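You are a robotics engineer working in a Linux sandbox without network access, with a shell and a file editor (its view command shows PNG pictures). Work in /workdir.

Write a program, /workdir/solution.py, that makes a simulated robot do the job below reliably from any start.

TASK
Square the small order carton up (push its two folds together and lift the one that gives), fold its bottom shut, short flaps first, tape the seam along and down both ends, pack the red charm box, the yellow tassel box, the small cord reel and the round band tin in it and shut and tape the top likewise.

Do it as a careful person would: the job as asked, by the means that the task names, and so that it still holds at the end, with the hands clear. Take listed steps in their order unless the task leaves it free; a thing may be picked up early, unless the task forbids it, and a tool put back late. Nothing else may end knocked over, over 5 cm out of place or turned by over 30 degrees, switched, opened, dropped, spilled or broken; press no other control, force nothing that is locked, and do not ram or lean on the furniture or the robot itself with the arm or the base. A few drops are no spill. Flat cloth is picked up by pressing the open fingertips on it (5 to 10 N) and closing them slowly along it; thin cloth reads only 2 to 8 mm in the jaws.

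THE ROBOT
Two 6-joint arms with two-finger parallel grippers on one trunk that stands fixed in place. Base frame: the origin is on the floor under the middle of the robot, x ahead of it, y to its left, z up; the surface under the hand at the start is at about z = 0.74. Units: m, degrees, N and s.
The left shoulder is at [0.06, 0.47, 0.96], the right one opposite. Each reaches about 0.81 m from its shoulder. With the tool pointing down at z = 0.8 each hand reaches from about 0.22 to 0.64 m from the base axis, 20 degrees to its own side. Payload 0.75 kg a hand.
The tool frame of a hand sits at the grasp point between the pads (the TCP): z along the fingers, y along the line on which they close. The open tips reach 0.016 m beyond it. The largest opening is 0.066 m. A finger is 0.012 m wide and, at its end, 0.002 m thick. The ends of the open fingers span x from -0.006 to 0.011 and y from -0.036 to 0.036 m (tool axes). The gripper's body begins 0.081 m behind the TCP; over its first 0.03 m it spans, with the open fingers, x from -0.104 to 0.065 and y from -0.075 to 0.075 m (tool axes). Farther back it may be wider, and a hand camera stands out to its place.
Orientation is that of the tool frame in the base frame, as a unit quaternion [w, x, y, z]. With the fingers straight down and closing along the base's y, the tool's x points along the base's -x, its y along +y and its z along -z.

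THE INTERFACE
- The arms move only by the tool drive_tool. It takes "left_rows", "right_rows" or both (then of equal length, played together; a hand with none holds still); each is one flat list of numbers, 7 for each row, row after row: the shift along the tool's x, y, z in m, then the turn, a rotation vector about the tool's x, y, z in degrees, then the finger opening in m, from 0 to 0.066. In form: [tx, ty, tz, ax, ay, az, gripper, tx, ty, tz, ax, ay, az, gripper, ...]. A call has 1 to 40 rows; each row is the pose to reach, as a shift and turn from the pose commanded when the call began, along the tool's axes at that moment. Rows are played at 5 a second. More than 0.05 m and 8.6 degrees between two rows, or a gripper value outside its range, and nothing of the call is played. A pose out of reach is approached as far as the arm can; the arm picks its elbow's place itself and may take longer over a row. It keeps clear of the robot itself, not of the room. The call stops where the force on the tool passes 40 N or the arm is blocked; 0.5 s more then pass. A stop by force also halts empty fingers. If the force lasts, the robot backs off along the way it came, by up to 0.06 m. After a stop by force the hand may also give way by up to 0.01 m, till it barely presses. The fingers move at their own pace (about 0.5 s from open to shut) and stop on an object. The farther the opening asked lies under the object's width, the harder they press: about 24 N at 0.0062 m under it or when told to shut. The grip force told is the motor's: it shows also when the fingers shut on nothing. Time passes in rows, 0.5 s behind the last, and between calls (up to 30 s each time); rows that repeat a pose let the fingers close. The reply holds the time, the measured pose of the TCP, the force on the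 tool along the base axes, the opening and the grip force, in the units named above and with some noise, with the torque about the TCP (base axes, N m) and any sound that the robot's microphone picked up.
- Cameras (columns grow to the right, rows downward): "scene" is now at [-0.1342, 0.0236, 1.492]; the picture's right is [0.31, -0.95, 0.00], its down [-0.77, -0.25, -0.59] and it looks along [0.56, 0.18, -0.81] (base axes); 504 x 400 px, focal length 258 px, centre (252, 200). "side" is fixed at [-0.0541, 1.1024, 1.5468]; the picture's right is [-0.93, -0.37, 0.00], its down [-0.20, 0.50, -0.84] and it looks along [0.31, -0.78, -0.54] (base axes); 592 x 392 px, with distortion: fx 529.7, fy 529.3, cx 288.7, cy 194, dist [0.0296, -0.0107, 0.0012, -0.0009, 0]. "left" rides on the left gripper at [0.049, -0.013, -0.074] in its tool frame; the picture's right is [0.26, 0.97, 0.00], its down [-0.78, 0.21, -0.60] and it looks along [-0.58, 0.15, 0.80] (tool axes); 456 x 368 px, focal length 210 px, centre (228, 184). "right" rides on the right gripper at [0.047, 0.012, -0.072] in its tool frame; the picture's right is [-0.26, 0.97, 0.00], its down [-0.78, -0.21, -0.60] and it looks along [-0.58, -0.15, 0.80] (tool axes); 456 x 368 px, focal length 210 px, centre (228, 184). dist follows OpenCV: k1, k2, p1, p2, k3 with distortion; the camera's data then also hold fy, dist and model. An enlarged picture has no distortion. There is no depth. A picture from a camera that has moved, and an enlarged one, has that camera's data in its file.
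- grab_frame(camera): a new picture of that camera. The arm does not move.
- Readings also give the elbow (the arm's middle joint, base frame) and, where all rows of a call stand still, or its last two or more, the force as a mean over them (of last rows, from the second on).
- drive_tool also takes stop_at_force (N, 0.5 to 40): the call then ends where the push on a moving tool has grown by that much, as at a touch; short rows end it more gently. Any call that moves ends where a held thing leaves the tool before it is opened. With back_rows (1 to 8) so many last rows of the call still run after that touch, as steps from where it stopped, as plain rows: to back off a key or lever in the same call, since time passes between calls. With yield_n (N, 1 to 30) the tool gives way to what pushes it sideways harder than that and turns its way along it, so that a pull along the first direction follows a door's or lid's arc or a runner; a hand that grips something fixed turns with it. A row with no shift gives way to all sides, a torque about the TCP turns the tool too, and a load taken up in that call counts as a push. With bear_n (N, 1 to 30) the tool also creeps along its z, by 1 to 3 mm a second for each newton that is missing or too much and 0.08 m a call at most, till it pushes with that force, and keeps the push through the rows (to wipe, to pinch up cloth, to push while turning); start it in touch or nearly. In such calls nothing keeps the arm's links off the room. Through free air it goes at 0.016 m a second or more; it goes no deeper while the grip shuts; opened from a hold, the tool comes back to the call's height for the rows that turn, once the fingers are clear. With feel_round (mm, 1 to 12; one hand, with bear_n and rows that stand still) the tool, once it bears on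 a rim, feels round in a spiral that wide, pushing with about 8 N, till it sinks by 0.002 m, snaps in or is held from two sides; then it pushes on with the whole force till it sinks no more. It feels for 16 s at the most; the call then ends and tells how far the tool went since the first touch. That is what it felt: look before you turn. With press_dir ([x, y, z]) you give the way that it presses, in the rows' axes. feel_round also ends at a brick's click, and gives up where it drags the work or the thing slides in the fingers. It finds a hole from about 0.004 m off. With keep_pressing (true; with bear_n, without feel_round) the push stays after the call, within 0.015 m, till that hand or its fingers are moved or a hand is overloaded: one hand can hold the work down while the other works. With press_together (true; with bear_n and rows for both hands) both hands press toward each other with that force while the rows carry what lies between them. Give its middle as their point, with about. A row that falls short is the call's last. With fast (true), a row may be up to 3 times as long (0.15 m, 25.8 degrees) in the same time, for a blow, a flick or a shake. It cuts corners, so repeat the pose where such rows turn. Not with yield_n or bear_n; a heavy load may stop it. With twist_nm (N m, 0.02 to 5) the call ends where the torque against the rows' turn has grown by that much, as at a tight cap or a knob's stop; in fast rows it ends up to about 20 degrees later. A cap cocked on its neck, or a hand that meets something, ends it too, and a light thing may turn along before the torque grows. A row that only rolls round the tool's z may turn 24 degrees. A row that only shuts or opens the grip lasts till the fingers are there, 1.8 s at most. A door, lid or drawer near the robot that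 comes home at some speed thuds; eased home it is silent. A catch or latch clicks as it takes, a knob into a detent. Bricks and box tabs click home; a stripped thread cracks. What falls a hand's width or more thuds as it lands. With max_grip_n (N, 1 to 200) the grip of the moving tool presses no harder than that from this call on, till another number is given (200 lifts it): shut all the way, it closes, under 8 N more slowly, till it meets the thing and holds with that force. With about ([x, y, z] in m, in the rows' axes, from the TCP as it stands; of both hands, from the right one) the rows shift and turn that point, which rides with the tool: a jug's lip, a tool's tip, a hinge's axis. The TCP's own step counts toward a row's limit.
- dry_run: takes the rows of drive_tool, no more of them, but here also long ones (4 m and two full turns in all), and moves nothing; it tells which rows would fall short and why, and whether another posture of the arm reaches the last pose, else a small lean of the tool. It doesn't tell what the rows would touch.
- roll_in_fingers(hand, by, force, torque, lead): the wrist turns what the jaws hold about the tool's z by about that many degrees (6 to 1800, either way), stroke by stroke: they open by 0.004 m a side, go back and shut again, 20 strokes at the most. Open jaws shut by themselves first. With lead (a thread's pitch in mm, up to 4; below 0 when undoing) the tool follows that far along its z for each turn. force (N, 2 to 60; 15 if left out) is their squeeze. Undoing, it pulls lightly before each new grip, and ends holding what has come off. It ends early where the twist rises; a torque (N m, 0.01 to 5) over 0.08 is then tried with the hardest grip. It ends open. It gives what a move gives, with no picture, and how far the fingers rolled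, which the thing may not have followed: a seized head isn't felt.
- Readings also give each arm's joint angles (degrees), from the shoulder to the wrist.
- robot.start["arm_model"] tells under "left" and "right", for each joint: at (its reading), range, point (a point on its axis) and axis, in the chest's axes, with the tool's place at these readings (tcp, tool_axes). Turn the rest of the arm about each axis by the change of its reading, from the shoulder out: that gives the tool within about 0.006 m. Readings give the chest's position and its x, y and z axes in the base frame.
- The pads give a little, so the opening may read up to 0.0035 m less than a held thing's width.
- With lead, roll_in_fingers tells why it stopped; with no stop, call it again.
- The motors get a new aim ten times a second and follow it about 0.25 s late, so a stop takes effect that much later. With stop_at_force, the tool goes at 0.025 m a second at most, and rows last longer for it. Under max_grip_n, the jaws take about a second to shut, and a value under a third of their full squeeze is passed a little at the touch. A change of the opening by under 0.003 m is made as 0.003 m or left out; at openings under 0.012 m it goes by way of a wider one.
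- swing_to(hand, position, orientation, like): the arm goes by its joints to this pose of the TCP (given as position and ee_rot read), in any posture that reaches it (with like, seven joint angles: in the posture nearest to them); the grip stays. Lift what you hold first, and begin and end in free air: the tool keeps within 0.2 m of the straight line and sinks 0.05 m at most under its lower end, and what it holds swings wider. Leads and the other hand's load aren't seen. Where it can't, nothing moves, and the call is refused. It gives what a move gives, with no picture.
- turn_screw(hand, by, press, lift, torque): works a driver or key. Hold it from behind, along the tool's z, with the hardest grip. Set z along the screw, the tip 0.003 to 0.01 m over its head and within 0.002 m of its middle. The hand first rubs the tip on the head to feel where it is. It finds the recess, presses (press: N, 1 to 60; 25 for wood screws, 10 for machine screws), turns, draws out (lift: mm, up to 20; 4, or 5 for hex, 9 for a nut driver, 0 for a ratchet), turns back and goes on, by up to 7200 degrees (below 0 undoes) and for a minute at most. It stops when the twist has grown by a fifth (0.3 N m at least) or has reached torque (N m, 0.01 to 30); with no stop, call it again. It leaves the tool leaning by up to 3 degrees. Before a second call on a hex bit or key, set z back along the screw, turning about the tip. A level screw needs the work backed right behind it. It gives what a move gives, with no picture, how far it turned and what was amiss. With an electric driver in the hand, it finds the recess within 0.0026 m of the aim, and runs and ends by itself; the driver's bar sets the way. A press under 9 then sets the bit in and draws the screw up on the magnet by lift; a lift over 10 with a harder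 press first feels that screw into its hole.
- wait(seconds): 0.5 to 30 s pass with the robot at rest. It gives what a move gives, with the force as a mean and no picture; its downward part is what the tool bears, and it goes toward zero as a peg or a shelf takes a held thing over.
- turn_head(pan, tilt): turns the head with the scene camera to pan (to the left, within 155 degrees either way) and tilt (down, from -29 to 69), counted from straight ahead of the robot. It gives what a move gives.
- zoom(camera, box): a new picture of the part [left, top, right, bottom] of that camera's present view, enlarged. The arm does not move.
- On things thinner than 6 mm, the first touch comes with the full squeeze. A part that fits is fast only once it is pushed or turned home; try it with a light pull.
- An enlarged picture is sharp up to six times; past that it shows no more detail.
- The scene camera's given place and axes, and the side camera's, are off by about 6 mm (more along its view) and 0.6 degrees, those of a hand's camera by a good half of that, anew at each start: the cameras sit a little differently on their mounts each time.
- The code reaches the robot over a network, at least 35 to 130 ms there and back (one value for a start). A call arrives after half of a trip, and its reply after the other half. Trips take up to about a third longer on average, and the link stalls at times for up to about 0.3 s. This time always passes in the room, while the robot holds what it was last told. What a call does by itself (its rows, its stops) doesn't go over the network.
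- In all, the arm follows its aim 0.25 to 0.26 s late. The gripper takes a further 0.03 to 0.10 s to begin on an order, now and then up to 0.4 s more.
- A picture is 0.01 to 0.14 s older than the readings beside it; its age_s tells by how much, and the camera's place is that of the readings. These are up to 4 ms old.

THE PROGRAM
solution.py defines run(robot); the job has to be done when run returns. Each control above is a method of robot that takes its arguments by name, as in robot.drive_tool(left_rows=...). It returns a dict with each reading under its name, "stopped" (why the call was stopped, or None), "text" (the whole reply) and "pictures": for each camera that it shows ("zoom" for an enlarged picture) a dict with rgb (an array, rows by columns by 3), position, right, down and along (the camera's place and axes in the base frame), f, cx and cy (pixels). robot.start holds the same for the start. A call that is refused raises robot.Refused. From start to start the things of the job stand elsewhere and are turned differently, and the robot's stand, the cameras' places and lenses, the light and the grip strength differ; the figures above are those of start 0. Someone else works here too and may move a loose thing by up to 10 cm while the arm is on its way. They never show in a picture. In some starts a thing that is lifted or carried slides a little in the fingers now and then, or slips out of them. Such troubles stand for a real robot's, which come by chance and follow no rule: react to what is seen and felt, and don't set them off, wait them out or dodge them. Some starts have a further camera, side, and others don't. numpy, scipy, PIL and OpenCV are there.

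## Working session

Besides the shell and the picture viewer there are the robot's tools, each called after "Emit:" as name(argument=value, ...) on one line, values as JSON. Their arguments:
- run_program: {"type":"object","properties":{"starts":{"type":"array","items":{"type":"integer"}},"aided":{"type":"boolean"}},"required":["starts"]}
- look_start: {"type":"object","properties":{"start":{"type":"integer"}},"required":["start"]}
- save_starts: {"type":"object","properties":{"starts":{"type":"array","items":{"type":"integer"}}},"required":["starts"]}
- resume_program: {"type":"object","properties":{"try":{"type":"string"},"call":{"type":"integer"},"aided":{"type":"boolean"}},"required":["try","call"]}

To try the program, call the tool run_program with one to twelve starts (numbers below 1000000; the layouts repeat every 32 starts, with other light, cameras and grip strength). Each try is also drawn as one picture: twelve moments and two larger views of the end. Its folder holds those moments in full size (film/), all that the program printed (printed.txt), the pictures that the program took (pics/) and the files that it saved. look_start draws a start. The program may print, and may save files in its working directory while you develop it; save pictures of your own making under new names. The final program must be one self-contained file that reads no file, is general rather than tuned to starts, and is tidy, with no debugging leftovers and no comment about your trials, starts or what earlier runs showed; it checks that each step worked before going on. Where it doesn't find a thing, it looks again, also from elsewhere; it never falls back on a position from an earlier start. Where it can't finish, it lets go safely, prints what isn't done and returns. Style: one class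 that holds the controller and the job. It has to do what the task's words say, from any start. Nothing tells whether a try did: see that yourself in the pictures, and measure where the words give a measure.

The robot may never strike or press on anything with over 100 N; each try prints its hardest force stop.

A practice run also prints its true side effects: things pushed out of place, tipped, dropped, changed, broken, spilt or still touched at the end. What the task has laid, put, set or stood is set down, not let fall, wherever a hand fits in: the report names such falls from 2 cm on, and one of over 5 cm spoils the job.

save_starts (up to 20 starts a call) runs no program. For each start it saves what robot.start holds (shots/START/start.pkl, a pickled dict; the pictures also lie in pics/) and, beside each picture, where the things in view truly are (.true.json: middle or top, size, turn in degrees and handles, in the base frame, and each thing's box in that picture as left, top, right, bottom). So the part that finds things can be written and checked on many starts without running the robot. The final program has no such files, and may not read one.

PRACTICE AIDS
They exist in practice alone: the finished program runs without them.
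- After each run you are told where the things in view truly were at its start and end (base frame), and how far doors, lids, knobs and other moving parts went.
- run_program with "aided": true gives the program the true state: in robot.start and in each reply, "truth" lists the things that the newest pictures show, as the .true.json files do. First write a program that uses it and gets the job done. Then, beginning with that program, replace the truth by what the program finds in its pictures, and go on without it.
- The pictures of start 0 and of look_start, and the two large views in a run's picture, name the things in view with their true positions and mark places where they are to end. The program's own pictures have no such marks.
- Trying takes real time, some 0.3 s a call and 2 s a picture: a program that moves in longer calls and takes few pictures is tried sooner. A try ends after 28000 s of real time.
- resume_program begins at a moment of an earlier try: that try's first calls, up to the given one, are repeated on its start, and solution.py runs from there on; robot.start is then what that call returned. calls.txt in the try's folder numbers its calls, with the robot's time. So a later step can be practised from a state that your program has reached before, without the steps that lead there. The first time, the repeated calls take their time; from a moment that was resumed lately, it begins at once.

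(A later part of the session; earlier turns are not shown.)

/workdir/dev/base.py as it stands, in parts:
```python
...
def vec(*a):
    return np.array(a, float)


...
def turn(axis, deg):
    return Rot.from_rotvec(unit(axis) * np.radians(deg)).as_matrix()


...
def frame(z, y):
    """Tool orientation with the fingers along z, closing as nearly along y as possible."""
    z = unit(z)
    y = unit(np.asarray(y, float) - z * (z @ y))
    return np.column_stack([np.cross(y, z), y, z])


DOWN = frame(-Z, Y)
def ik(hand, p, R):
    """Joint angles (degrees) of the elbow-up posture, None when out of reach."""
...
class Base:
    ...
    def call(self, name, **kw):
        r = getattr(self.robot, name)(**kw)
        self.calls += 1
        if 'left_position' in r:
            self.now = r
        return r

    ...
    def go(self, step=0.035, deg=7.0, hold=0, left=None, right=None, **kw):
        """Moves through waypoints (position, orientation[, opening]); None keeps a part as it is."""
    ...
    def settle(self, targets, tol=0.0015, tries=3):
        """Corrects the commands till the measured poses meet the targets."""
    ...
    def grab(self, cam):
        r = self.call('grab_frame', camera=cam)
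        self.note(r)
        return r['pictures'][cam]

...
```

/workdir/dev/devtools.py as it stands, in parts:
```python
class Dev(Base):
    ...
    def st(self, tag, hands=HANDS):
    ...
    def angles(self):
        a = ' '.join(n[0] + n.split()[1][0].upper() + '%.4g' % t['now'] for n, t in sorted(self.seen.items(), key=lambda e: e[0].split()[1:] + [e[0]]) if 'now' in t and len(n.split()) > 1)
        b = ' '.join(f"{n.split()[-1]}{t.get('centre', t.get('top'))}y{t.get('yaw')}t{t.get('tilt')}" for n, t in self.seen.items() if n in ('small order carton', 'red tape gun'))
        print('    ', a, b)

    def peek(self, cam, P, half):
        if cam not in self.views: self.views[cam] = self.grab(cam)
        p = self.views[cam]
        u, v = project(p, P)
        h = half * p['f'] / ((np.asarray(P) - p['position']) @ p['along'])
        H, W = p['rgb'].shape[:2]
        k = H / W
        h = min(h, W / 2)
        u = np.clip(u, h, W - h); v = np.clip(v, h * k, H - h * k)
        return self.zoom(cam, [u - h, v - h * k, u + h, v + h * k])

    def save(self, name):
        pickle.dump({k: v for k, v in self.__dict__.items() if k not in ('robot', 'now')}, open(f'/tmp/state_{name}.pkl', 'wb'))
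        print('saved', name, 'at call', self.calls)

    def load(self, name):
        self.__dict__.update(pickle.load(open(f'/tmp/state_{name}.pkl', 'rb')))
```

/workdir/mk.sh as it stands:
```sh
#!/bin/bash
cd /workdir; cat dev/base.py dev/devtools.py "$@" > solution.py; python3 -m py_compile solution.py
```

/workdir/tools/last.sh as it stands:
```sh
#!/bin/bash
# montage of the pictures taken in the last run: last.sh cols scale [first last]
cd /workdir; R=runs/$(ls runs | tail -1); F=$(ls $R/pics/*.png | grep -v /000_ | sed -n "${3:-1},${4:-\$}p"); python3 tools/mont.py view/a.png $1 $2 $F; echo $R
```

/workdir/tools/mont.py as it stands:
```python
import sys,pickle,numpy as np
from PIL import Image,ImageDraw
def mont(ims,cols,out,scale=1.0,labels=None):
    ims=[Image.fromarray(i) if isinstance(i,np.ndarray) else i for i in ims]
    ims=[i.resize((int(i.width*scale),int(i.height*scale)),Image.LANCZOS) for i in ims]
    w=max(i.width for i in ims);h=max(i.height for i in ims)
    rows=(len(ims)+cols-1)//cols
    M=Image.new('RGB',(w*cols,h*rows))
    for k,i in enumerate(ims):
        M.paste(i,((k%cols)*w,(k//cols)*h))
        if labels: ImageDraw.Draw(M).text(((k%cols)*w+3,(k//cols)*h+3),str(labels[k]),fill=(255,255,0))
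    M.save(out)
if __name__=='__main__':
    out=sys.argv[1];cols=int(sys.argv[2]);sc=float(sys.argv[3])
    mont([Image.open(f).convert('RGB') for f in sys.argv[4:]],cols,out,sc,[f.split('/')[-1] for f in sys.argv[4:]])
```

Emit:
run_program(starts=[0], aided=true)

```text
start 0: the program ran to its end; ended at 21 s after 20 calls; force stops 0; side effects: order carton is still touched; order carton right is still touched; order carton back is still touched; order carton left is still touched; picture: runs/009_start0/film.png
truly, at the start (base frame, m): small order carton middle [0.432, 0.135, 0.742], turned -90.0 degrees; red charm box middle [0.384, 0.394, 0.758], turned -149.0 degrees; small order carton inside top [0.387, 0.135, 0.828], turned -90.0 degrees; yellow tassel box middle [0.562, 0.394, 0.756], turned 148.0 degrees; small cord reel middle [0.285, -0.196, 0.759], turned 19.0 degrees; round band tin middle [0.524, -0.213, 0.755], turned 101.0 degrees; small order carton left bottom flap middle [0.342, 0.17, 0.749], turned to 0.0 degrees (shut 90.0, open 0.0); small order carton left wall middle [0.432, 0.17, 0.749], turned to 2.0 degrees (shut 90.0, open 0.0); small order carton front bottom flap middle [0.338, 0.135, 0.742], turned to 0.0 degrees (shut 90.0, open 0.0); small order carton back bottom flap middle [0.338, -0.035, 0.752], turned to 0.0 degrees (shut 90.0, open 0.0); small order carton left top flap middle [0.522, 0.17, 0.749], turned to 0.0 degrees (shut 90.0, open 0.0); small order carton back wall middle [0.432, -0.035, 0.752], turned to 178.0 degrees (shut 90.0, open 0.0); small order carton front top flap middle [0.526, 0.135, 0.742], turned to 0.0 degrees (shut 90.0, open 0.0); small order carton back top flap middle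 [0.526, -0.035, 0.752], turned to 0.0 degrees (shut 90.0, open 0.0)
truly, at the end (base frame, m): small order carton middle [0.448, 0.136, 0.742], turned -90.0 degrees; red charm box middle [0.384, 0.394, 0.758], turned -149.0 degrees; small order carton inside top [0.404, 0.135, 0.828], turned -90.0 degrees; yellow tassel box middle [0.562, 0.394, 0.756], turned 148.0 degrees; small cord reel middle [0.285, -0.196, 0.759], turned 19.0 degrees; round band tin middle [0.524, -0.213, 0.755], turned 101.0 degrees; small order carton left wall middle [0.448, 0.173, 0.762], turned to 11.1 degrees (shut 90.0, open 0.0); small order carton right wall middle [0.45, -0.068, 0.758], turned to 11.1 degrees (shut 90.0, open 0.0); small order carton left top flap middle [0.538, 0.173, 0.762], turned to 0.0 degrees (shut 90.0, open 0.0); small order carton left bottom flap middle [0.358, 0.172, 0.762], turned to 0.0 degrees (shut 90.0, open 0.0); small order carton back wall middle [0.449, -0.031, 0.778], turned to 168.9 degrees (shut 90.0, open 0.0); small order carton right top flap middle [0.54, -0.067, 0.758], turned to -0.0 degrees (shut 90.0, open 0.0); small order carton right bottom flap middle [0.36, -0.069, 0.758], turned to -0.0 degrees (shut 90.0, open 0.0); small order carton front top flap middle [0.542, 0.136, 0.742], turned to -0.0 degrees (shut 90.0, open 0.0); small order carton front bottom flap middle [0.354, 0.135, 0.742], turned to 0.0 degrees (shut 90.0, open 0.0); small order carton back top flap middle [0.543, -0.03, 0.778], turned to 0.0 degrees (shut 90.0, open 0.0)
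truly, parts that move: small order carton left bottom flap turns from 90 (shut) to 0 (open) degrees: 0 at the start, 0 to 0 on the way, 0 at the end; small order carton left wall turns from 90 (shut) to 0 (open) degrees: 2 at the start, 2 to 11.1 on the way, 11.1 at the end; small order carton front bottom flap turns from 90 (shut) to 0 (open) degrees: 0 at the start, 0 to 0 on the way, 0 at the end; small order carton back bottom flap turns from 90 (shut) to 0 (open) degrees: 0 at the start, 0 to 0 on the way, 0 at the end; small order carton left top flap turns from 90 (shut) to 0 (open) degrees: 0 at the start, 0 to 0 on the way, 0 at the end; small order carton back wall turns from 90 (shut) to 0 (open) degrees: 178 at the start, 168.9 to 178 on the way, 168.9 at the end; small order carton front top flap turns from 90 (shut) to 0 (open) degrees: 0 at the start, 0 to 0 on the way, -0 at the end; small order carton back top flap turns from 90 (shut) to 0 (open) degrees: 0 at the start, 0 to 0 on the way, 0 at the end
[3|6s] low: L [0.434,0.275,0.782] e[2,-2,6] r[-1,0,0] F[1,-1,2] g50.0 R [0.428,-0.18,0.778] e[-4,3,2] r[1,1,0] F[-1,-1,2] g50.0
[4|8s] touch left: L [0.434,0.275,0.76] e[0,0,0] r[0,0,0] F[1,0,1] g49.6 STOP row 8 (left hand): the force on the tool changed by as much as was asked; the comman
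[5|10s] touch right: R [0.427,-0.18,0.758] e[0,0,0] r[0,0,0] F[-1,0,4] g50.4 STOP row 8 (right hand): the force on the tool changed by as much as was asked; the comma
[6|12s] in: L [0.434,0.264,0.76] e[0,7,3] r[0,0,0] F[-3,4,4] g49.8 R [0.432,-0.17,0.758] e[5,-8,3] r[0,0,-1] F[-4,-6,6] g50.6
     bB0 fB0 lB0 rB-0 bT0 fT0 lT0 bW178 lW2 carton[0.432, 0.135, 0.742]y-90.0t0 gun[0.461, -0.338, 0.769]y5.0t0
[9|14s] in: L [0.441,0.264,0.76] e[7,19,3] r[0,-1,1] F[-2,11,7] g49.8 R [0.442,-0.169,0.759] e[14,-18,3] r[0,-1,-2] F[-1,-11,7] g49.8
     bB0 fB0 lB0 rB-0 bT0 fT0 lT0 bW178 lW2 carton[0.44, 0.136, 0.742]y-89.0t0 gun[0.461, -0.338, 0.769]y5.0t0
[11|15s] in: L [0.446,0.265,0.76] e[12,30,3] r[1,-1,1] F[-3,15,9] g49.8 R [0.45,-0.168,0.759] e[23,-27,4] r[0,-1,-3] F[-2,-16,9] g49.8
     bB0 fB0 lB0 rB-0 bT0 fT0 lT0 bW177.9 lW2.1 carton[0.444, 0.136, 0.743]y-89.0t0 gun[0.461, -0.338, 0.769]y5.0t0
[13|16s] in: L [0.451,0.265,0.76] e[17,40,3] r[1,-1,1] F[-3,22,11] g49.8 R [0.456,-0.167,0.76] e[29,-37,4] r[-1,-2,-4] F[-3,-22,12] g50.0
     bB0 fB0 lB0 rB-0 bT0 fT-0 lT0 bW178 lW2 carton[0.448, 0.137, 0.742]y-89.0t0 gun[0.461, -0.338, 0.769]y5.0t0
[17|19s] up: L [0.452,0.264,0.76] e[18,39,3] r[1,-1,2] F[-3,19,9] g49.8 R [0.453,-0.168,0.77] e[25,-37,-15] r[-2,-1,-3] F[2,-14,-2] g50.0
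     fB0 lB0 rB-0 bT0 fT-0 lT0 rT-0 bW174.7 lW5.3 rW5.3 carton[0.448, 0.136, 0.742]y-89.0t0
[19|21s] up: L [0.452,0.264,0.76] e[18,39,3] r[1,-1,2] F[-2,20,10] g50.0 R [0.453,-0.165,0.787] e[25,-45,-19] r[-2,-1,-4] F[-1,-17,0] g50.0
     fB0 lB0 rB-0 bT0 fT-0 lT0 rT-0 bW168.9 lW11.1 rW11.1 carton[0.448, 0.136, 0.742]y-90.0t0
33.78076958656311
```

```bash
cd /workdir; cat > dev/e1.py <<'E'

def tipped(tip, R):
    return tip - 0.016 * R[:, 2]

def run(robot):
    j = Dev(robot)
    x0 = 0.445
    RL = lambda t: turn(X, -t) @ frame(-Z, X)
    RR = lambda t: turn(X, t) @ frame(-Z, -X)
    g = 0.05
    L = lambda y, z, t=16: (tipped(vec(x0, y, z), RL(t)), RL(t), g)
    Rr = lambda y, z, t=45: (tipped(vec(x0, y, z), RR(t)), RR(t), g)
    j.cmd['left']=(vec(.434,.225,.757),RL(16)); j.cmd['right']=(vec(.428,-.120,.806),RR(45))
    def arc(th, r, t): return Rr(0.015 - r*np.cos(np.radians(th)) , .745 + r*np.sin(np.radians(th)), t)
    def look(): j.peek('scene', [x0,0.1,0.85], 0.33); j.angles()
    j.go(step=0.008, right=arc(30,.15,50), left=L(.24,.742,22)); j.st('30'); look()
    j.go(step=0.012, right=[arc(45,.15,60)], left=L(.25,.745,35)); j.st('45'); look()
    j.go(step=0.015, right=[arc(60,.15,70)], left=L(.252,.748,45)); j.st('60'); look()
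    j.go(step=0.015, right=[arc(60,.15,70)], left=[L(.258,.76,50),L(.245,.79,65)]); j.st('60'); look()
    j.go(step=0.015, right=[arc(75,.15,75),arc(90,.15,80)], left=L(.255,.80,75)); j.st('90'); look()
    j.save('a')
    j.go(step=0.015, right=[arc(70,.17,75),arc(50,.21,70)]); j.st('back'); look()
    j.call('wait', seconds=10); look()
    print(time.time()-j.t0)
E
./mk.sh dev/e1.py
```

```text
(no output)
```

Emit:
resume_program(try="009_start0", call=19, aided=true)

```text
start 0: the program ran to its end; ended at 42 s after 15 calls; force stops 0; side effects: order carton right bottom is still touched; picture: runs/010_start0/film.png
truly, at the start (base frame, m): small order carton middle [0.432, 0.135, 0.742], turned -90.0 degrees; red charm box middle [0.384, 0.394, 0.758], turned -149.0 degrees; small order carton inside top [0.387, 0.135, 0.828], turned -90.0 degrees; yellow tassel box middle [0.562, 0.394, 0.756], turned 148.0 degrees; small cord reel middle [0.285, -0.196, 0.759], turned 19.0 degrees; round band tin middle [0.524, -0.213, 0.755], turned 101.0 degrees; small order carton left bottom flap middle [0.342, 0.17, 0.749], turned to 0.0 degrees (shut 90.0, open 0.0); small order carton left wall middle [0.432, 0.17, 0.749], turned to 2.0 degrees (shut 90.0, open 0.0); small order carton front bottom flap middle [0.338, 0.135, 0.742], turned to 0.0 degrees (shut 90.0, open 0.0); small order carton back bottom flap middle [0.338, -0.035, 0.752], turned to 0.0 degrees (shut 90.0, open 0.0); small order carton left top flap middle [0.522, 0.17, 0.749], turned to 0.0 degrees (shut 90.0, open 0.0); small order carton back wall middle [0.432, -0.035, 0.752], turned to 178.0 degrees (shut 90.0, open 0.0); small order carton front top flap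 middle [0.526, 0.135, 0.742], turned to 0.0 degrees (shut 90.0, open 0.0); small order carton back top flap middle [0.526, -0.035, 0.752], turned to 0.0 degrees (shut 90.0, open 0.0)
truly, at the end (base frame, m): small order carton middle [0.385, 0.125, 0.772], turned -117.0 degrees; red charm box middle [0.384, 0.394, 0.758], turned -149.0 degrees; small order carton inside top [0.366, 0.135, 0.867], turned -117.0 degrees; yellow tassel box middle [0.562, 0.394, 0.756], turned 148.0 degrees; small cord reel middle [0.285, -0.196, 0.759], turned 19.0 degrees; round band tin middle [0.524, -0.213, 0.755], turned 101.0 degrees; small order carton left wall middle [0.408, 0.157, 0.797], turned to 14.9 degrees (shut 90.0, open 0.0); small order carton left bottom flap middle [0.33, 0.196, 0.819], turned to -0.1 degrees (shut 90.0, open 0.0); small order carton back top flap middle [0.403, -0.068, 0.796], turned to -0.9 degrees (shut 90.0, open 0.0); small order carton right top flap middle [0.377, -0.097, 0.772], turned to 0.7 degrees (shut 90.0, open 0.0); small order carton left top flap middle [0.486, 0.118, 0.776], turned to -1.0 degrees (shut 90.0, open 0.0); small order carton front bottom flap middle [0.304, 0.166, 0.796], turned to 0.9 degrees (shut 90.0, open 0.0); small order carton back wall middle [0.322, -0.027, 0.818], turned to 165.1 degrees (shut 90.0, open 0.0); small order carton front top flap middle [0.467, 0.084, 0.751], turned to 1.9 degrees (shut 90.0, open 0.0); small order carton right wall middle [0.299, -0.058, 0.794], turned to 14.9 degrees (shut 90.0, open 0.0); red tape gun middle [0.461, -0.338, 0.769], turned 5.0 degrees
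truly, parts that move: small order carton left bottom flap turns from 90 (shut) to 0 (open) degrees: 0 at the start, -0.1 to 0 on the way, -0.1 at the end; small order carton left wall turns from 90 (shut) to 0 (open) degrees: 2 at the start, 2 to 37.2 on the way, 14.9 at the end; small order carton front bottom flap turns from 90 (shut) to 0 (open) degrees: 0 at the start, 0 to 0.9 on the way, 0.9 at the end; small order carton back bottom flap turns from 90 (shut) to 0 (open) degrees: 0 at the start, 0 to 0 on the way, 0 at the end; small order carton left top flap turns from 90 (shut) to 0 (open) degrees: 0 at the start, -1 to 0 on the way, -1 at the end; small order carton back wall turns from 90 (shut) to 0 (open) degrees: 178 at the start, 142.8 to 178 on the way, 165.1 at the end; small order carton front top flap turns from 90 (shut) to 0 (open) degrees: 0 at the start, 0 to 1.9 on the way, 1.9 at the end; small order carton back top flap turns from 90 (shut) to 0 (open) degrees: 0 at the start, -1 to 0 on the way, -0.9 at the end
[1|22s] 30: L [0.454,0.265,0.761] e[9,19,4] r[0,0,2] F[-5,12,10] g51.2 R [0.462,-0.156,0.818] e[18,-28,-12] r[0,1,-3] F[2,-14,2] g50.0
     bB0 fB0 lB0 rB-0 bT0 fT-0 lT0 bW156.8 lW23.2 carton[0.448, 0.136, 0.742]y-89.0t0 gun[0.461, -0.338, 0.769]y5.0t0
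[4|24s] 45: L [0.456,0.274,0.763] e[11,15,5] r[0,-1,2] F[1,8,4] g50.0 R [0.464,-0.131,0.851] e[20,-26,-8] r[0,1,-3] F[0,-10,3] g50.0
     bB0 fB0 lB0 rB-0 bT0 fT-0 lT0 rT-0 bW142.8 lW37.2 carton[0.449, 0.143, 0.744]y-89.0t1
[6|25s] 60: L [0.45,0.266,0.764] e[5,3,4] r[0,-1,1] F[0,0,3] g50.0 R [0.444,-0.078,0.878] e[-1,-3,-2] r[0,1,0] F[-1,-1,1] g50.0
     bB0 lB0 rB-0 bT0 fT-0 lT0 rT-0 bW154.9 lW25.1 rW25.1 carton[0.439, 0.135, 0.778]y-90.0t16
[8|27s] 60: L [0.445,0.261,0.797] e[0,2,1] r[0,0,1] F[-2,1,0] g50.0 R [0.445,-0.078,0.879] e[0,-3,-2] r[0,0,0] F[-1,-2,0] g50.0
     bB0 lB0 rB-0 bT0 fT-0 lT0 rT-0 bW154.9 lW25.1 rW25.1 carton[0.427, 0.126, 0.801]y-93.0t19
[10|29s] 90: L [0.443,0.271,0.806] e[-2,0,1] r[0,0,1] F[-2,1,2] g50.0 R [0.445,-0.004,0.896] e[0,-4,-2] r[0,0,0] F[-1,-2,0] g50.0
     fB0.8 lB0 rB-0 bT-0.1 fT-0 lT0 rT1 bW164.3 lW15.7 rW15.7 carton[0.378, 0.148, 0.822]y-114.0t27
saved a at call 11
[12|32s] back: L [0.444,0.271,0.806] e[-1,0,1] r[0,0,1] F[-2,0,1] g50.0 R [0.446,-0.135,0.903] e[1,0,-8] r[1,1,0] F[2,1,-2] g50.0
     fB0.9 lB-0.1 bT-0.9 fT1.9 lT-0.9 rT0.6 bW164.7 lW15.3 rW15.3 carton[0.385, 0.124, 0.768]y-116.0t10 gun[0.461, -0.338, 0.769]y5.0t0
     fB0.9 lB-0.1 bT-0.9 fT1.9 lT-1 rT0.7 bW165.1 lW14.9 rW14.9 carton[0.385, 0.125, 0.772]y-117.0t14 gun[0.461, -0.338, 0.769]y5.0t0
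39.25134587287903
```

```bash
cd /workdir; tools/last.sh 3 1 2 7
```

```text
runs/010_start0
```

View /workdir/view/a.png

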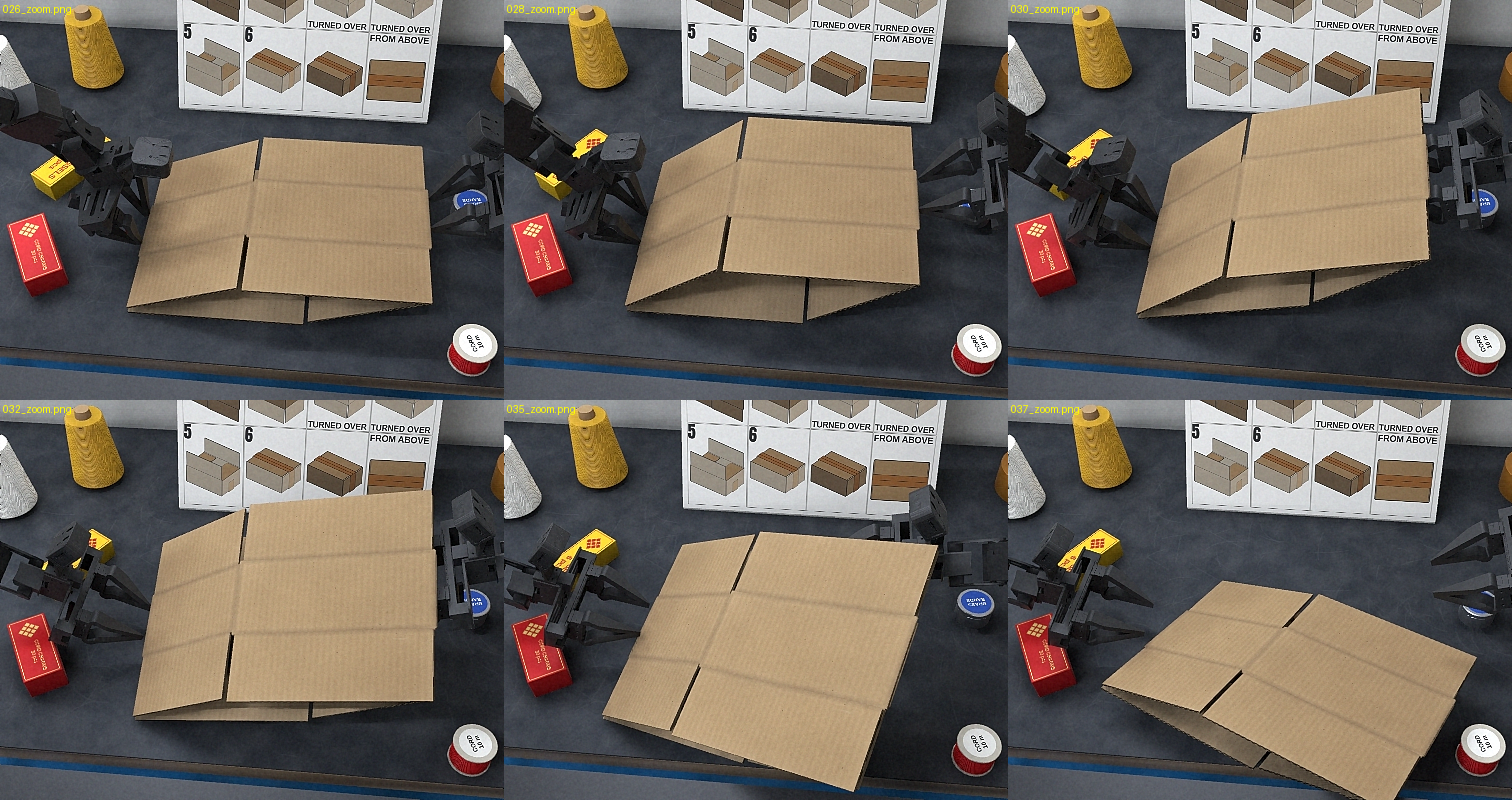

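```bash
cd /workdir
cat > dev/e2.py <<'E'

def run(robot):
    j = Dev(robot)
    j.go(left=(vec(.3,.42,1.05),DOWN), right=(vec(.22,-.2,1.15),DOWN))
    j.call('turn_head', pan=-30, tilt=45); j.views={}
    G=vec(.461,-.338,.769)
    j.peek('scene', G, 0.19); j.peek('scene', G+X*.11, 0.13)
    j.peek('side', G, 0.19); j.peek('side', G+X*.11, 0.13)
    print(j.T['red tape gun'], j.T['round band tin'])
    # hand camera looking straight down, and from the carton side
    Rd = turn(Y,36)@DOWN
    for name,R,p in (('top',Rd,vec(.47,-.34,.92)),('top2',Rd,vec(.55,-.35,.86))):
        print(ik('right',p,R))
        j.go(right=(p,R)); j.st(name,['right']); j.grab('right')
    j.go(right=(vec(.5,-.25,.95),DOWN))
    R=turn(Z,-90)@turn(Y,-10)@DOWN; p=vec(.59,-.27,.81); print(ik('right',p,R))
    j.go(right=[(p+Z*.1,R),(p,R)]); j.grab('right'); j.views={}; j.peek('right', G+X*.135, 0.05)
    R=turn(Z,60)@turn(Y,-10)@DOWN; p=vec(.53,-.42,.81); print(ik('right',p,R))
    j.go(right=[(j.cmd['right'][0]+Z*.12,None),(p+Z*.12,R),(p,R)]); j.grab('right'); j.views={}; j.peek('right', G+X*.135, 0.06)
E
./mk.sh dev/e2.py
```

```text
(no output)
```

Emit:
run_program(starts=[0], aided=true)

```text
start 0: the program crashed; ended at 4 s after 8 calls; force stops 0; side effects: none; picture: runs/011_start0/film.png
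truly, at the start (base frame, m): small order carton middle [0.432, 0.135, 0.742], turned -90.0 degrees; red charm box middle [0.384, 0.394, 0.758], turned -149.0 degrees; small order carton inside top [0.387, 0.135, 0.828], turned -90.0 degrees; yellow tassel box middle [0.562, 0.394, 0.756], turned 148.0 degrees; small cord reel middle [0.285, -0.196, 0.759], turned 19.0 degrees; round band tin middle [0.524, -0.213, 0.755], turned 101.0 degrees; small order carton left bottom flap middle [0.342, 0.17, 0.749], turned to 0.0 degrees (shut 90.0, open 0.0); small order carton left wall middle [0.432, 0.17, 0.749], turned to 2.0 degrees (shut 90.0, open 0.0); small order carton front bottom flap middle [0.338, 0.135, 0.742], turned to 0.0 degrees (shut 90.0, open 0.0); small order carton back bottom flap middle [0.338, -0.035, 0.752], turned to 0.0 degrees (shut 90.0, open 0.0); small order carton left top flap middle [0.522, 0.17, 0.749], turned to 0.0 degrees (shut 90.0, open 0.0); small order carton back wall middle [0.432, -0.035, 0.752], turned to 178.0 degrees (shut 90.0, open 0.0); small order carton front top flap middle [0.526, 0.135, 0.742], turned to 0.0 degrees (shut 90.0, open 0.0); small order carton back top flap middle [0.526, -0.035, 0.752], turned to 0.0 degrees (shut 90.0, open 0.0)
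truly, at the end (base frame, m): small order carton middle [0.432, 0.135, 0.742], turned -90.0 degrees; red charm box middle [0.384, 0.394, 0.758], turned -149.0 degrees; small order carton inside top [0.387, 0.135, 0.828], turned -90.0 degrees; yellow tassel box middle [0.562, 0.394, 0.756], turned 148.0 degrees; small cord reel middle [0.285, -0.196, 0.759], turned 19.0 degrees; round band tin middle [0.524, -0.213, 0.755], turned 101.0 degrees; small order carton left bottom flap middle [0.342, 0.17, 0.749], turned to 0.0 degrees (shut 90.0, open 0.0); small order carton left wall middle [0.432, 0.17, 0.749], turned to 2.0 degrees (shut 90.0, open 0.0); small order carton front bottom flap middle [0.338, 0.135, 0.742], turned to 0.0 degrees (shut 90.0, open 0.0); small order carton back bottom flap middle [0.338, -0.035, 0.752], turned to 0.0 degrees (shut 90.0, open 0.0); small order carton left top flap middle [0.522, 0.17, 0.749], turned to 0.0 degrees (shut 90.0, open 0.0)
truly, parts that move: small order carton left bottom flap turns from 90 (shut) to 0 (open) degrees: 0 at the start, 0 to 0 on the way, 0 at the end; small order carton left wall turns from 90 (shut) to 0 (open) degrees: 2 at the start, 2 to 2 on the way, 2 at the end; small order carton front bottom flap turns from 90 (shut) to 0 (open) degrees: 0 at the start, 0 to 0 on the way, 0 at the end; small order carton back bottom flap turns from 90 (shut) to 0 (open) degrees: 0 at the start, 0 to 0 on the way, 0 at the end; small order carton left top flap turns from 90 (shut) to 0 (open) degrees: 0 at the start, 0 to 0 on the way, 0 at the end; small order carton back wall turns from 90 (shut) to 0 (open) degrees: 178 at the start, 178 to 178 on the way, 178 at the end; small order carton front top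 flap turns from 90 (shut) to 0 (open) degrees: 0 at the start, 0 to 0 on the way, 0 at the end; small order carton back top flap turns from 90 (shut) to 0 (open) degrees: 0 at the start, 0 to 0 on the way, 0 at the end
Traceback (most recent call last):
  File "solution.py", line 207, in run
    print(j.T['red tape gun'], j.T['round band tin'])
          ~~~^^^^^^^^^^^^^^^^
KeyError: 'red tape gun'
```

```bash
cd /workdir; R=runs/$(ls runs|tail -1); ls $R/pics/*.png | grep -v 000_ | xargs -n1 basename | tr '\n' ' '; F=$(ls $R/pics/*.png | grep -v /000_ | sed -n '2p;3p;5p;6p;7p;8p;9p;11p;14p'); python3 tools/mont.py view/a.png 3 1.15 $F
```

```text
003_scene.png 004_zoom.png 005_zoom.png 006_side.png 007_zoom.png 008_zoom.png 
```

View /workdir/view/a.png

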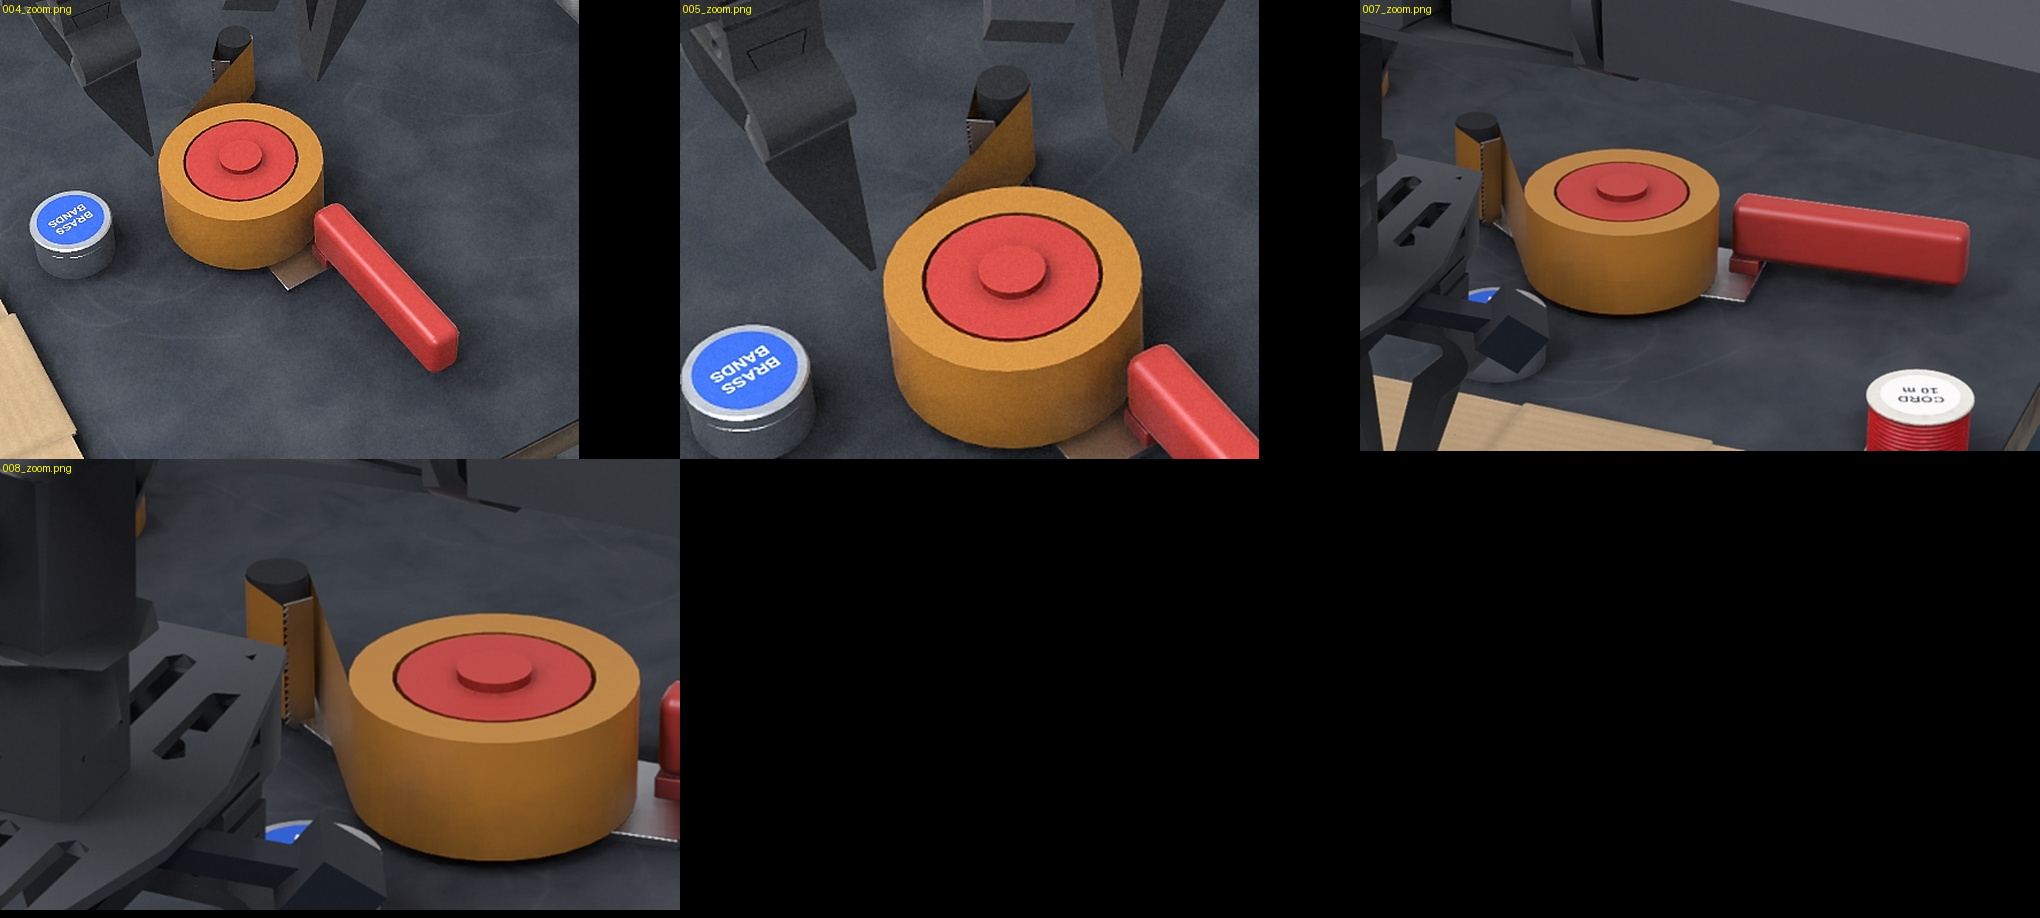

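```bash
cd /workdir; cat > tools/rect.py <<'E'
import json,numpy as np,cv2
from PIL import Image
def loadpic(f):
    p={k:(np.array(v) if isinstance(v,list) else v) for k,v in json.load(open(f.replace('.png','.json'))).items()}
    p['rgb']=np.array(Image.open(f).convert('RGB'));return p
def project(pic, P):
    d = np.asarray(P, float) - pic['position']; z = d @ pic['along']
    return np.stack([pic['cx'] + pic['f'] * (d @ pic['right']) / z, pic['cy'] + pic['f'] * (d @ pic['down']) / z], -1)
def rect(p,O,u,v,ur,vr,res,grid=0.02):
    U,V=np.meshgrid(np.arange(*ur,res),np.arange(vr[1],vr[0],-res))
    q=project(p,np.array(O)+U[...,None]*u+V[...,None]*v).astype(np.float32)-0.5
    im=cv2.remap(p['rgb'],q[...,0],q[...,1],cv2.INTER_CUBIC)
    g=im.copy()
    for a in np.arange(np.ceil(ur[0]/grid),ur[1]/grid)*grid:
        x=int((a-ur[0])/res);cv2.line(g,(x,0),(x,im.shape[0]),(0,255,0),1);cv2.putText(im,'%d'%round(a*1000),(x,10),0,.35,(255,255,0))
    for a in np.arange(np.ceil(vr[0]/grid),vr[1]/grid)*grid:
        y=int((vr[1]-a)/res);cv2.line(g,(0,y),(im.shape[1],y),(0,255,0),1);cv2.putText(im,'%d'%round(a*1000),(0,y),0,.35,(255,255,0))
    return cv2.addWeighted(im,.8,g,.2,0)
E
python3 - <<'E'
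import sys;sys.path.insert(0,'tools')
from rect import *
from mont import mont
a=np.radians(5);u=np.array([np.cos(a),np.sin(a),0]);v=np.array([-np.sin(a),np.cos(a),0])
p=loadpic('runs/011_start0/pics/004_zoom.png');q=loadpic('runs/011_start0/pics/007_zoom.png')
mont([rect(p,[.461,-.338,.794],u,v,(-.18,.18),(-.08,.15),.0004),rect(q,[.461,-.338,.794],u,v,(-.18,.18),(-.08,.15),.0004)],2,'view/a.png')
E
```

```text
(no output)
```

View /workdir/view/a.png

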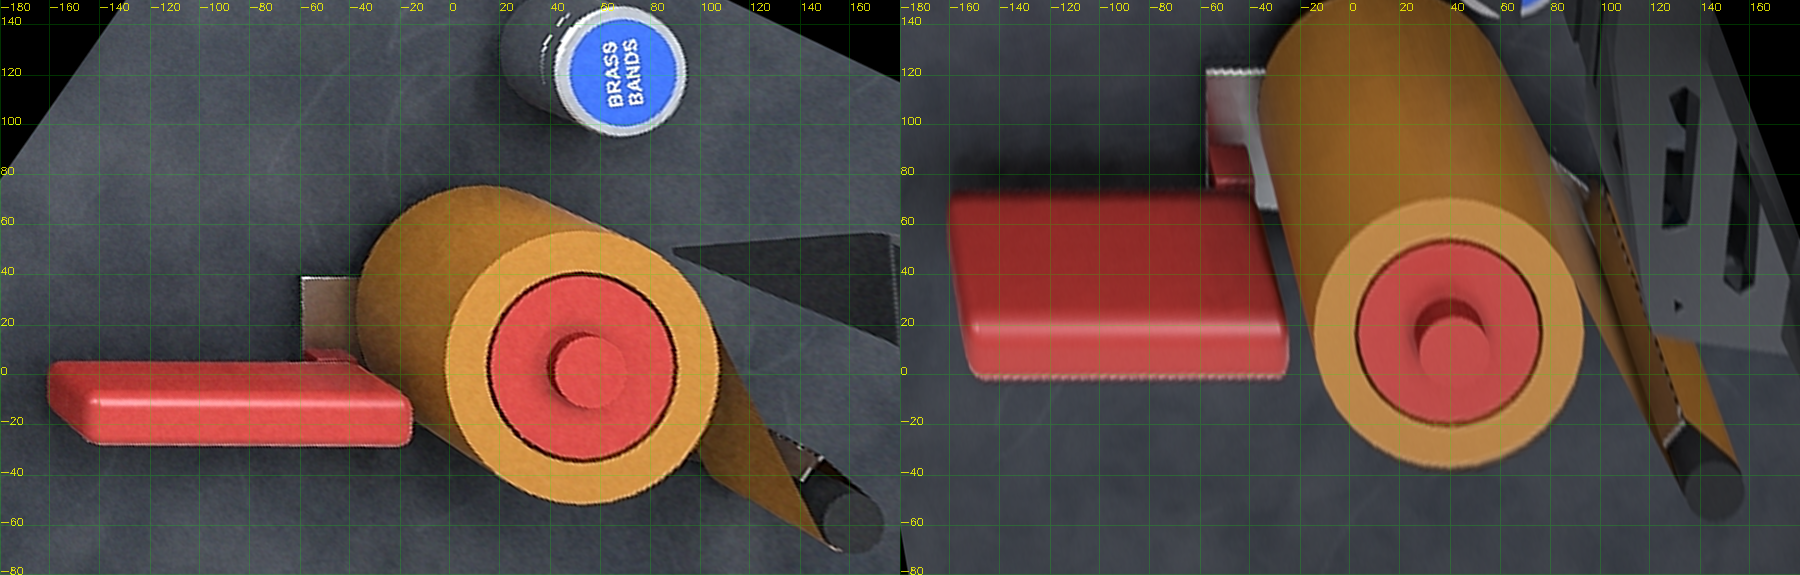

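```bash
cd /workdir
cat > /tmp/t.py <<'E'
exec(open('dev/base.py').read())
def tool(G,beta,flip):
    u,v,w=G.T; b=np.radians(beta)
    return frame(-w*np.cos(b)+u*np.sin(b), -v if flip else v)
def gunR(t,lean):
    # lean: handle leans forward (along t) from vertical
    a=np.radians(lean); u=-(Z*np.cos(a)+t*np.sin(a)); w=np.cross(Z,t); return np.column_stack([u,np.cross(w,u),w])
grip=vec(-.085-.107,-.026+.062,0)
for psi in (45,65,90,105):
  t=turn(Z,psi)@Y
  for flip,beta in ((0,0),(0,25),(1,0),(1,20)):
    s=f'psi{psi} flip{flip} b{beta}:'
    for H in (.841,.926):
      for a,dz,lean in ((-.132,-.04,-25),(-.12,.012,10),(.12,.012,40),(.132,-.04,60)):
        if H>.9 and abs(a)<.13: continue
        G=gunR(t,lean); p=vec(.38,0,H+dz)+t*a+G@grip
        q=ik('right',p,tool(G,beta,flip))
        s+=' '+('None' if q is None else str(q[3:].round().astype(int).tolist()).replace(' ',''))
    print(s)
for P,yaw in (((.411,-.338),5),((.511,-.538),5),((.472,-.382),-8),((.562,-.521),5),((.511,-.338),5),((.45,-.45),20)):
  G=turn(Z,yaw)
  print(P,[ (flip,beta,ik('right',vec(*P,.765)+G@vec(-.05,-.017,0),tool(G,beta,flip)).round().astype(int)[3:].tolist()) for flip,beta in ((0,25),(1,0),(1,20))])
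E
python3 /tmp/t.py
```

```text
psi45 flip0 b0: [-27,-54,-139] [-4,-39,173] [61,-50,90] [63,-55,72] [-33,-42,-130] [70,-51,61]
psi45 flip0 b25: [-77,-34,-94] [-67,4,-122] [-75,60,-130] [-80,71,-146] [82,33,111] [-76,74,-159]
psi45 flip1 b0: [-27,-54,41] [-4,-39,-7] [61,-50,-90] [63,-55,-108] [-33,-42,50] [70,-51,-119]
psi45 flip1 b20: [-63,-36,73] [23,-7,-33] [-82,55,58] [-87,66,43] [-84,-32,98] [-82,67,31]
psi65 flip0 b0: [-58,-54,-112] [-47,-44,-153] [27,-45,120] [33,-57,101] [-66,-48,-99] [39,-48,91]
psi65 flip0 b25: [76,52,110] [71,22,89] [87,-39,67] [78,-57,67] [67,56,125] [86,-55,53]
psi65 flip1 b0: [-58,-54,68] [-47,-44,27] [27,-45,-60] [33,-57,-79] [-66,-48,81] [39,-48,-89]
psi65 flip1 b20: [85,50,-79] [-89,-23,69] [75,-37,-102] [69,-55,-106] [76,52,-63] [78,-52,-120]
psi90 flip0 b0: None [-78,-61,-124] [-27,-53,157] [-9,-71,123] None [-10,-53,126]
psi90 flip0 b25: None [65,52,89] [22,-18,118] [36,-52,100] None [48,-39,84]
psi90 flip1 b0: None [-78,-61,56] [-27,-53,-23] [-9,-71,-57] None [-10,-53,-54]
psi90 flip1 b20: None [73,52,-99] [3,-23,-44] [26,-55,-73] None [35,-39,-86]
psi105 flip0 b0: None [-88,-73,-107] [-58,-67,173] [-42,-80,129] None [-47,-65,144]
psi105 flip0 b25: None [61,71,95] [-56,-27,-178] [0,-57,118] None [0,-32,118]
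psi105 flip1 b0: None [-88,-73,73] [-58,-67,-7] [-42,-80,-51] None [-47,-65,-36]
psi105 flip1 b20: None [68,70,-90] [-56,-35,0] [-10,-62,-58] None [-15,-38,-51]
(0.411, -0.338) [(0, 25, [62, -10, -43]), (1, 0, [0, 32, -165]), (1, 20, [-62, 7, -100])]
(0.511, -0.538) [(0, 25, [54, 11, -73]), (1, 0, [0, 43, 162]), (1, 20, [26, 16, 135])]
(0.472, -0.382) [(0, 25, [-78, 11, 102]), (1, 0, [0, 38, -160]), (1, 20, [-41, 13, -117])]
(0.562, -0.521) [(0, 25, [31, 14, -46]), (1, 0, [0, 49, 166]), (1, 20, [16, 20, 149])]
(0.511, -0.338) [(0, 25, [-43, 8, 54]), (1, 0, [0, 44, -170]), (1, 20, [-17, 14, -152])]
(0.45, -0.45) [(0, 25, [87, 12, -114]), (1, 0, [0, 35, 158]), (1, 20, [49, 12, 106])]
```

```bash
cd /workdir; cat > dev/e2.py <<'E'

def gunR(t, lean):
    a=np.radians(lean); u=-(Z*np.cos(a)+t*np.sin(a)); w=np.cross(Z,t); return np.column_stack([u,np.cross(w,u),w])
GRIP=vec(-.088-.107,-.026+.062,-.004)
def toolR(G): return frame(-G[:,2], G[:,1])
def run(robot):
    j = Dev(robot)
    j.call('turn_head', pan=-8, tilt=48); j.views={}
    G=turn(Z,5); roller=vec(.461,-.338,.769)+G@vec(.1415,-.053,0)
    p=roller+G@GRIP; R=toolR(G)
    j.go(left=(vec(.36,.2,.9),DOWN,.05), right=[(vec(.33,-.3,1.0),R,.05),(p+Z*.06,R)])
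    j.settle({'right':(p+Z*.05,R)}); j.grab('right')
    j.go(step=.02,right=(j.cmd['right'][0]-Z*.05,None)); j.settle({'right':(p,R)}); j.st('at',['right'])
    j.go(right=(None,None,0.0),hold=3); j.st('shut',['right']); print(j.now['right_gripper_force']); j.grab('right')
    j.go(step=.02,right=(p+Z*.1,None),hold=3); j.st('lift',['right']); print(j.now['right_moment']); j.grab('right'); j.angles()
    t=-X
    G1=gunR(t,20); R1=toolR(G1); r0=vec(.5,-.03,.82)
    Rm=turn(X,45)@R
    j.go(right=[(vec(.38,-.2,1.02),Rm),(vec(.42,-.1,1.06),turn(Y,30)@turn(X,80)@R),(r0+G1@GRIP,R1)],left=(vec(.36,.2,.78),None)); j.st('up',['right']); print(j.now['right_joint angles'])
    j.go(step=.005,stop_at_force=8,left=(vec(.36,.2,.74),None)); j.st('hold',['left'])
    j.go(left=(j.cmd['left'][0]-Z*.01,None)); j.st('hold',['left'])
    j.grab('right'); j.peek('scene',[.45,0,.87],.25); j.angles()
    j.go(step=.005,stop_at_force=5,right=(j.cmd['right'][0]-Z*.09,None)); j.st('touch',['right'])
    j.peek('scene',[.48,-.03,.8],.13); j.angles()
    j.save('a')
    c=j.cmd['right'][0]-Z*.008
    for d in (.03,.07,.13):
        j.go(step=.008,right=(c+t*d,None)); j.st('pull',['right']); j.grab('right')
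    j.peek('side',[.43,-.03,.8],.2); j.angles()
    j.go(step=.008,right=(c+t*d+Z*.05,None)); j.st('raise',['right']); j.grab('right')
    j.peek('side',[.43,-.03,.8],.2); j.peek('scene',[.45,-.03,.8],.15); j.angles()
    j.save('b')
E
./mk.sh dev/e2.py
```

```text
(no output)
```

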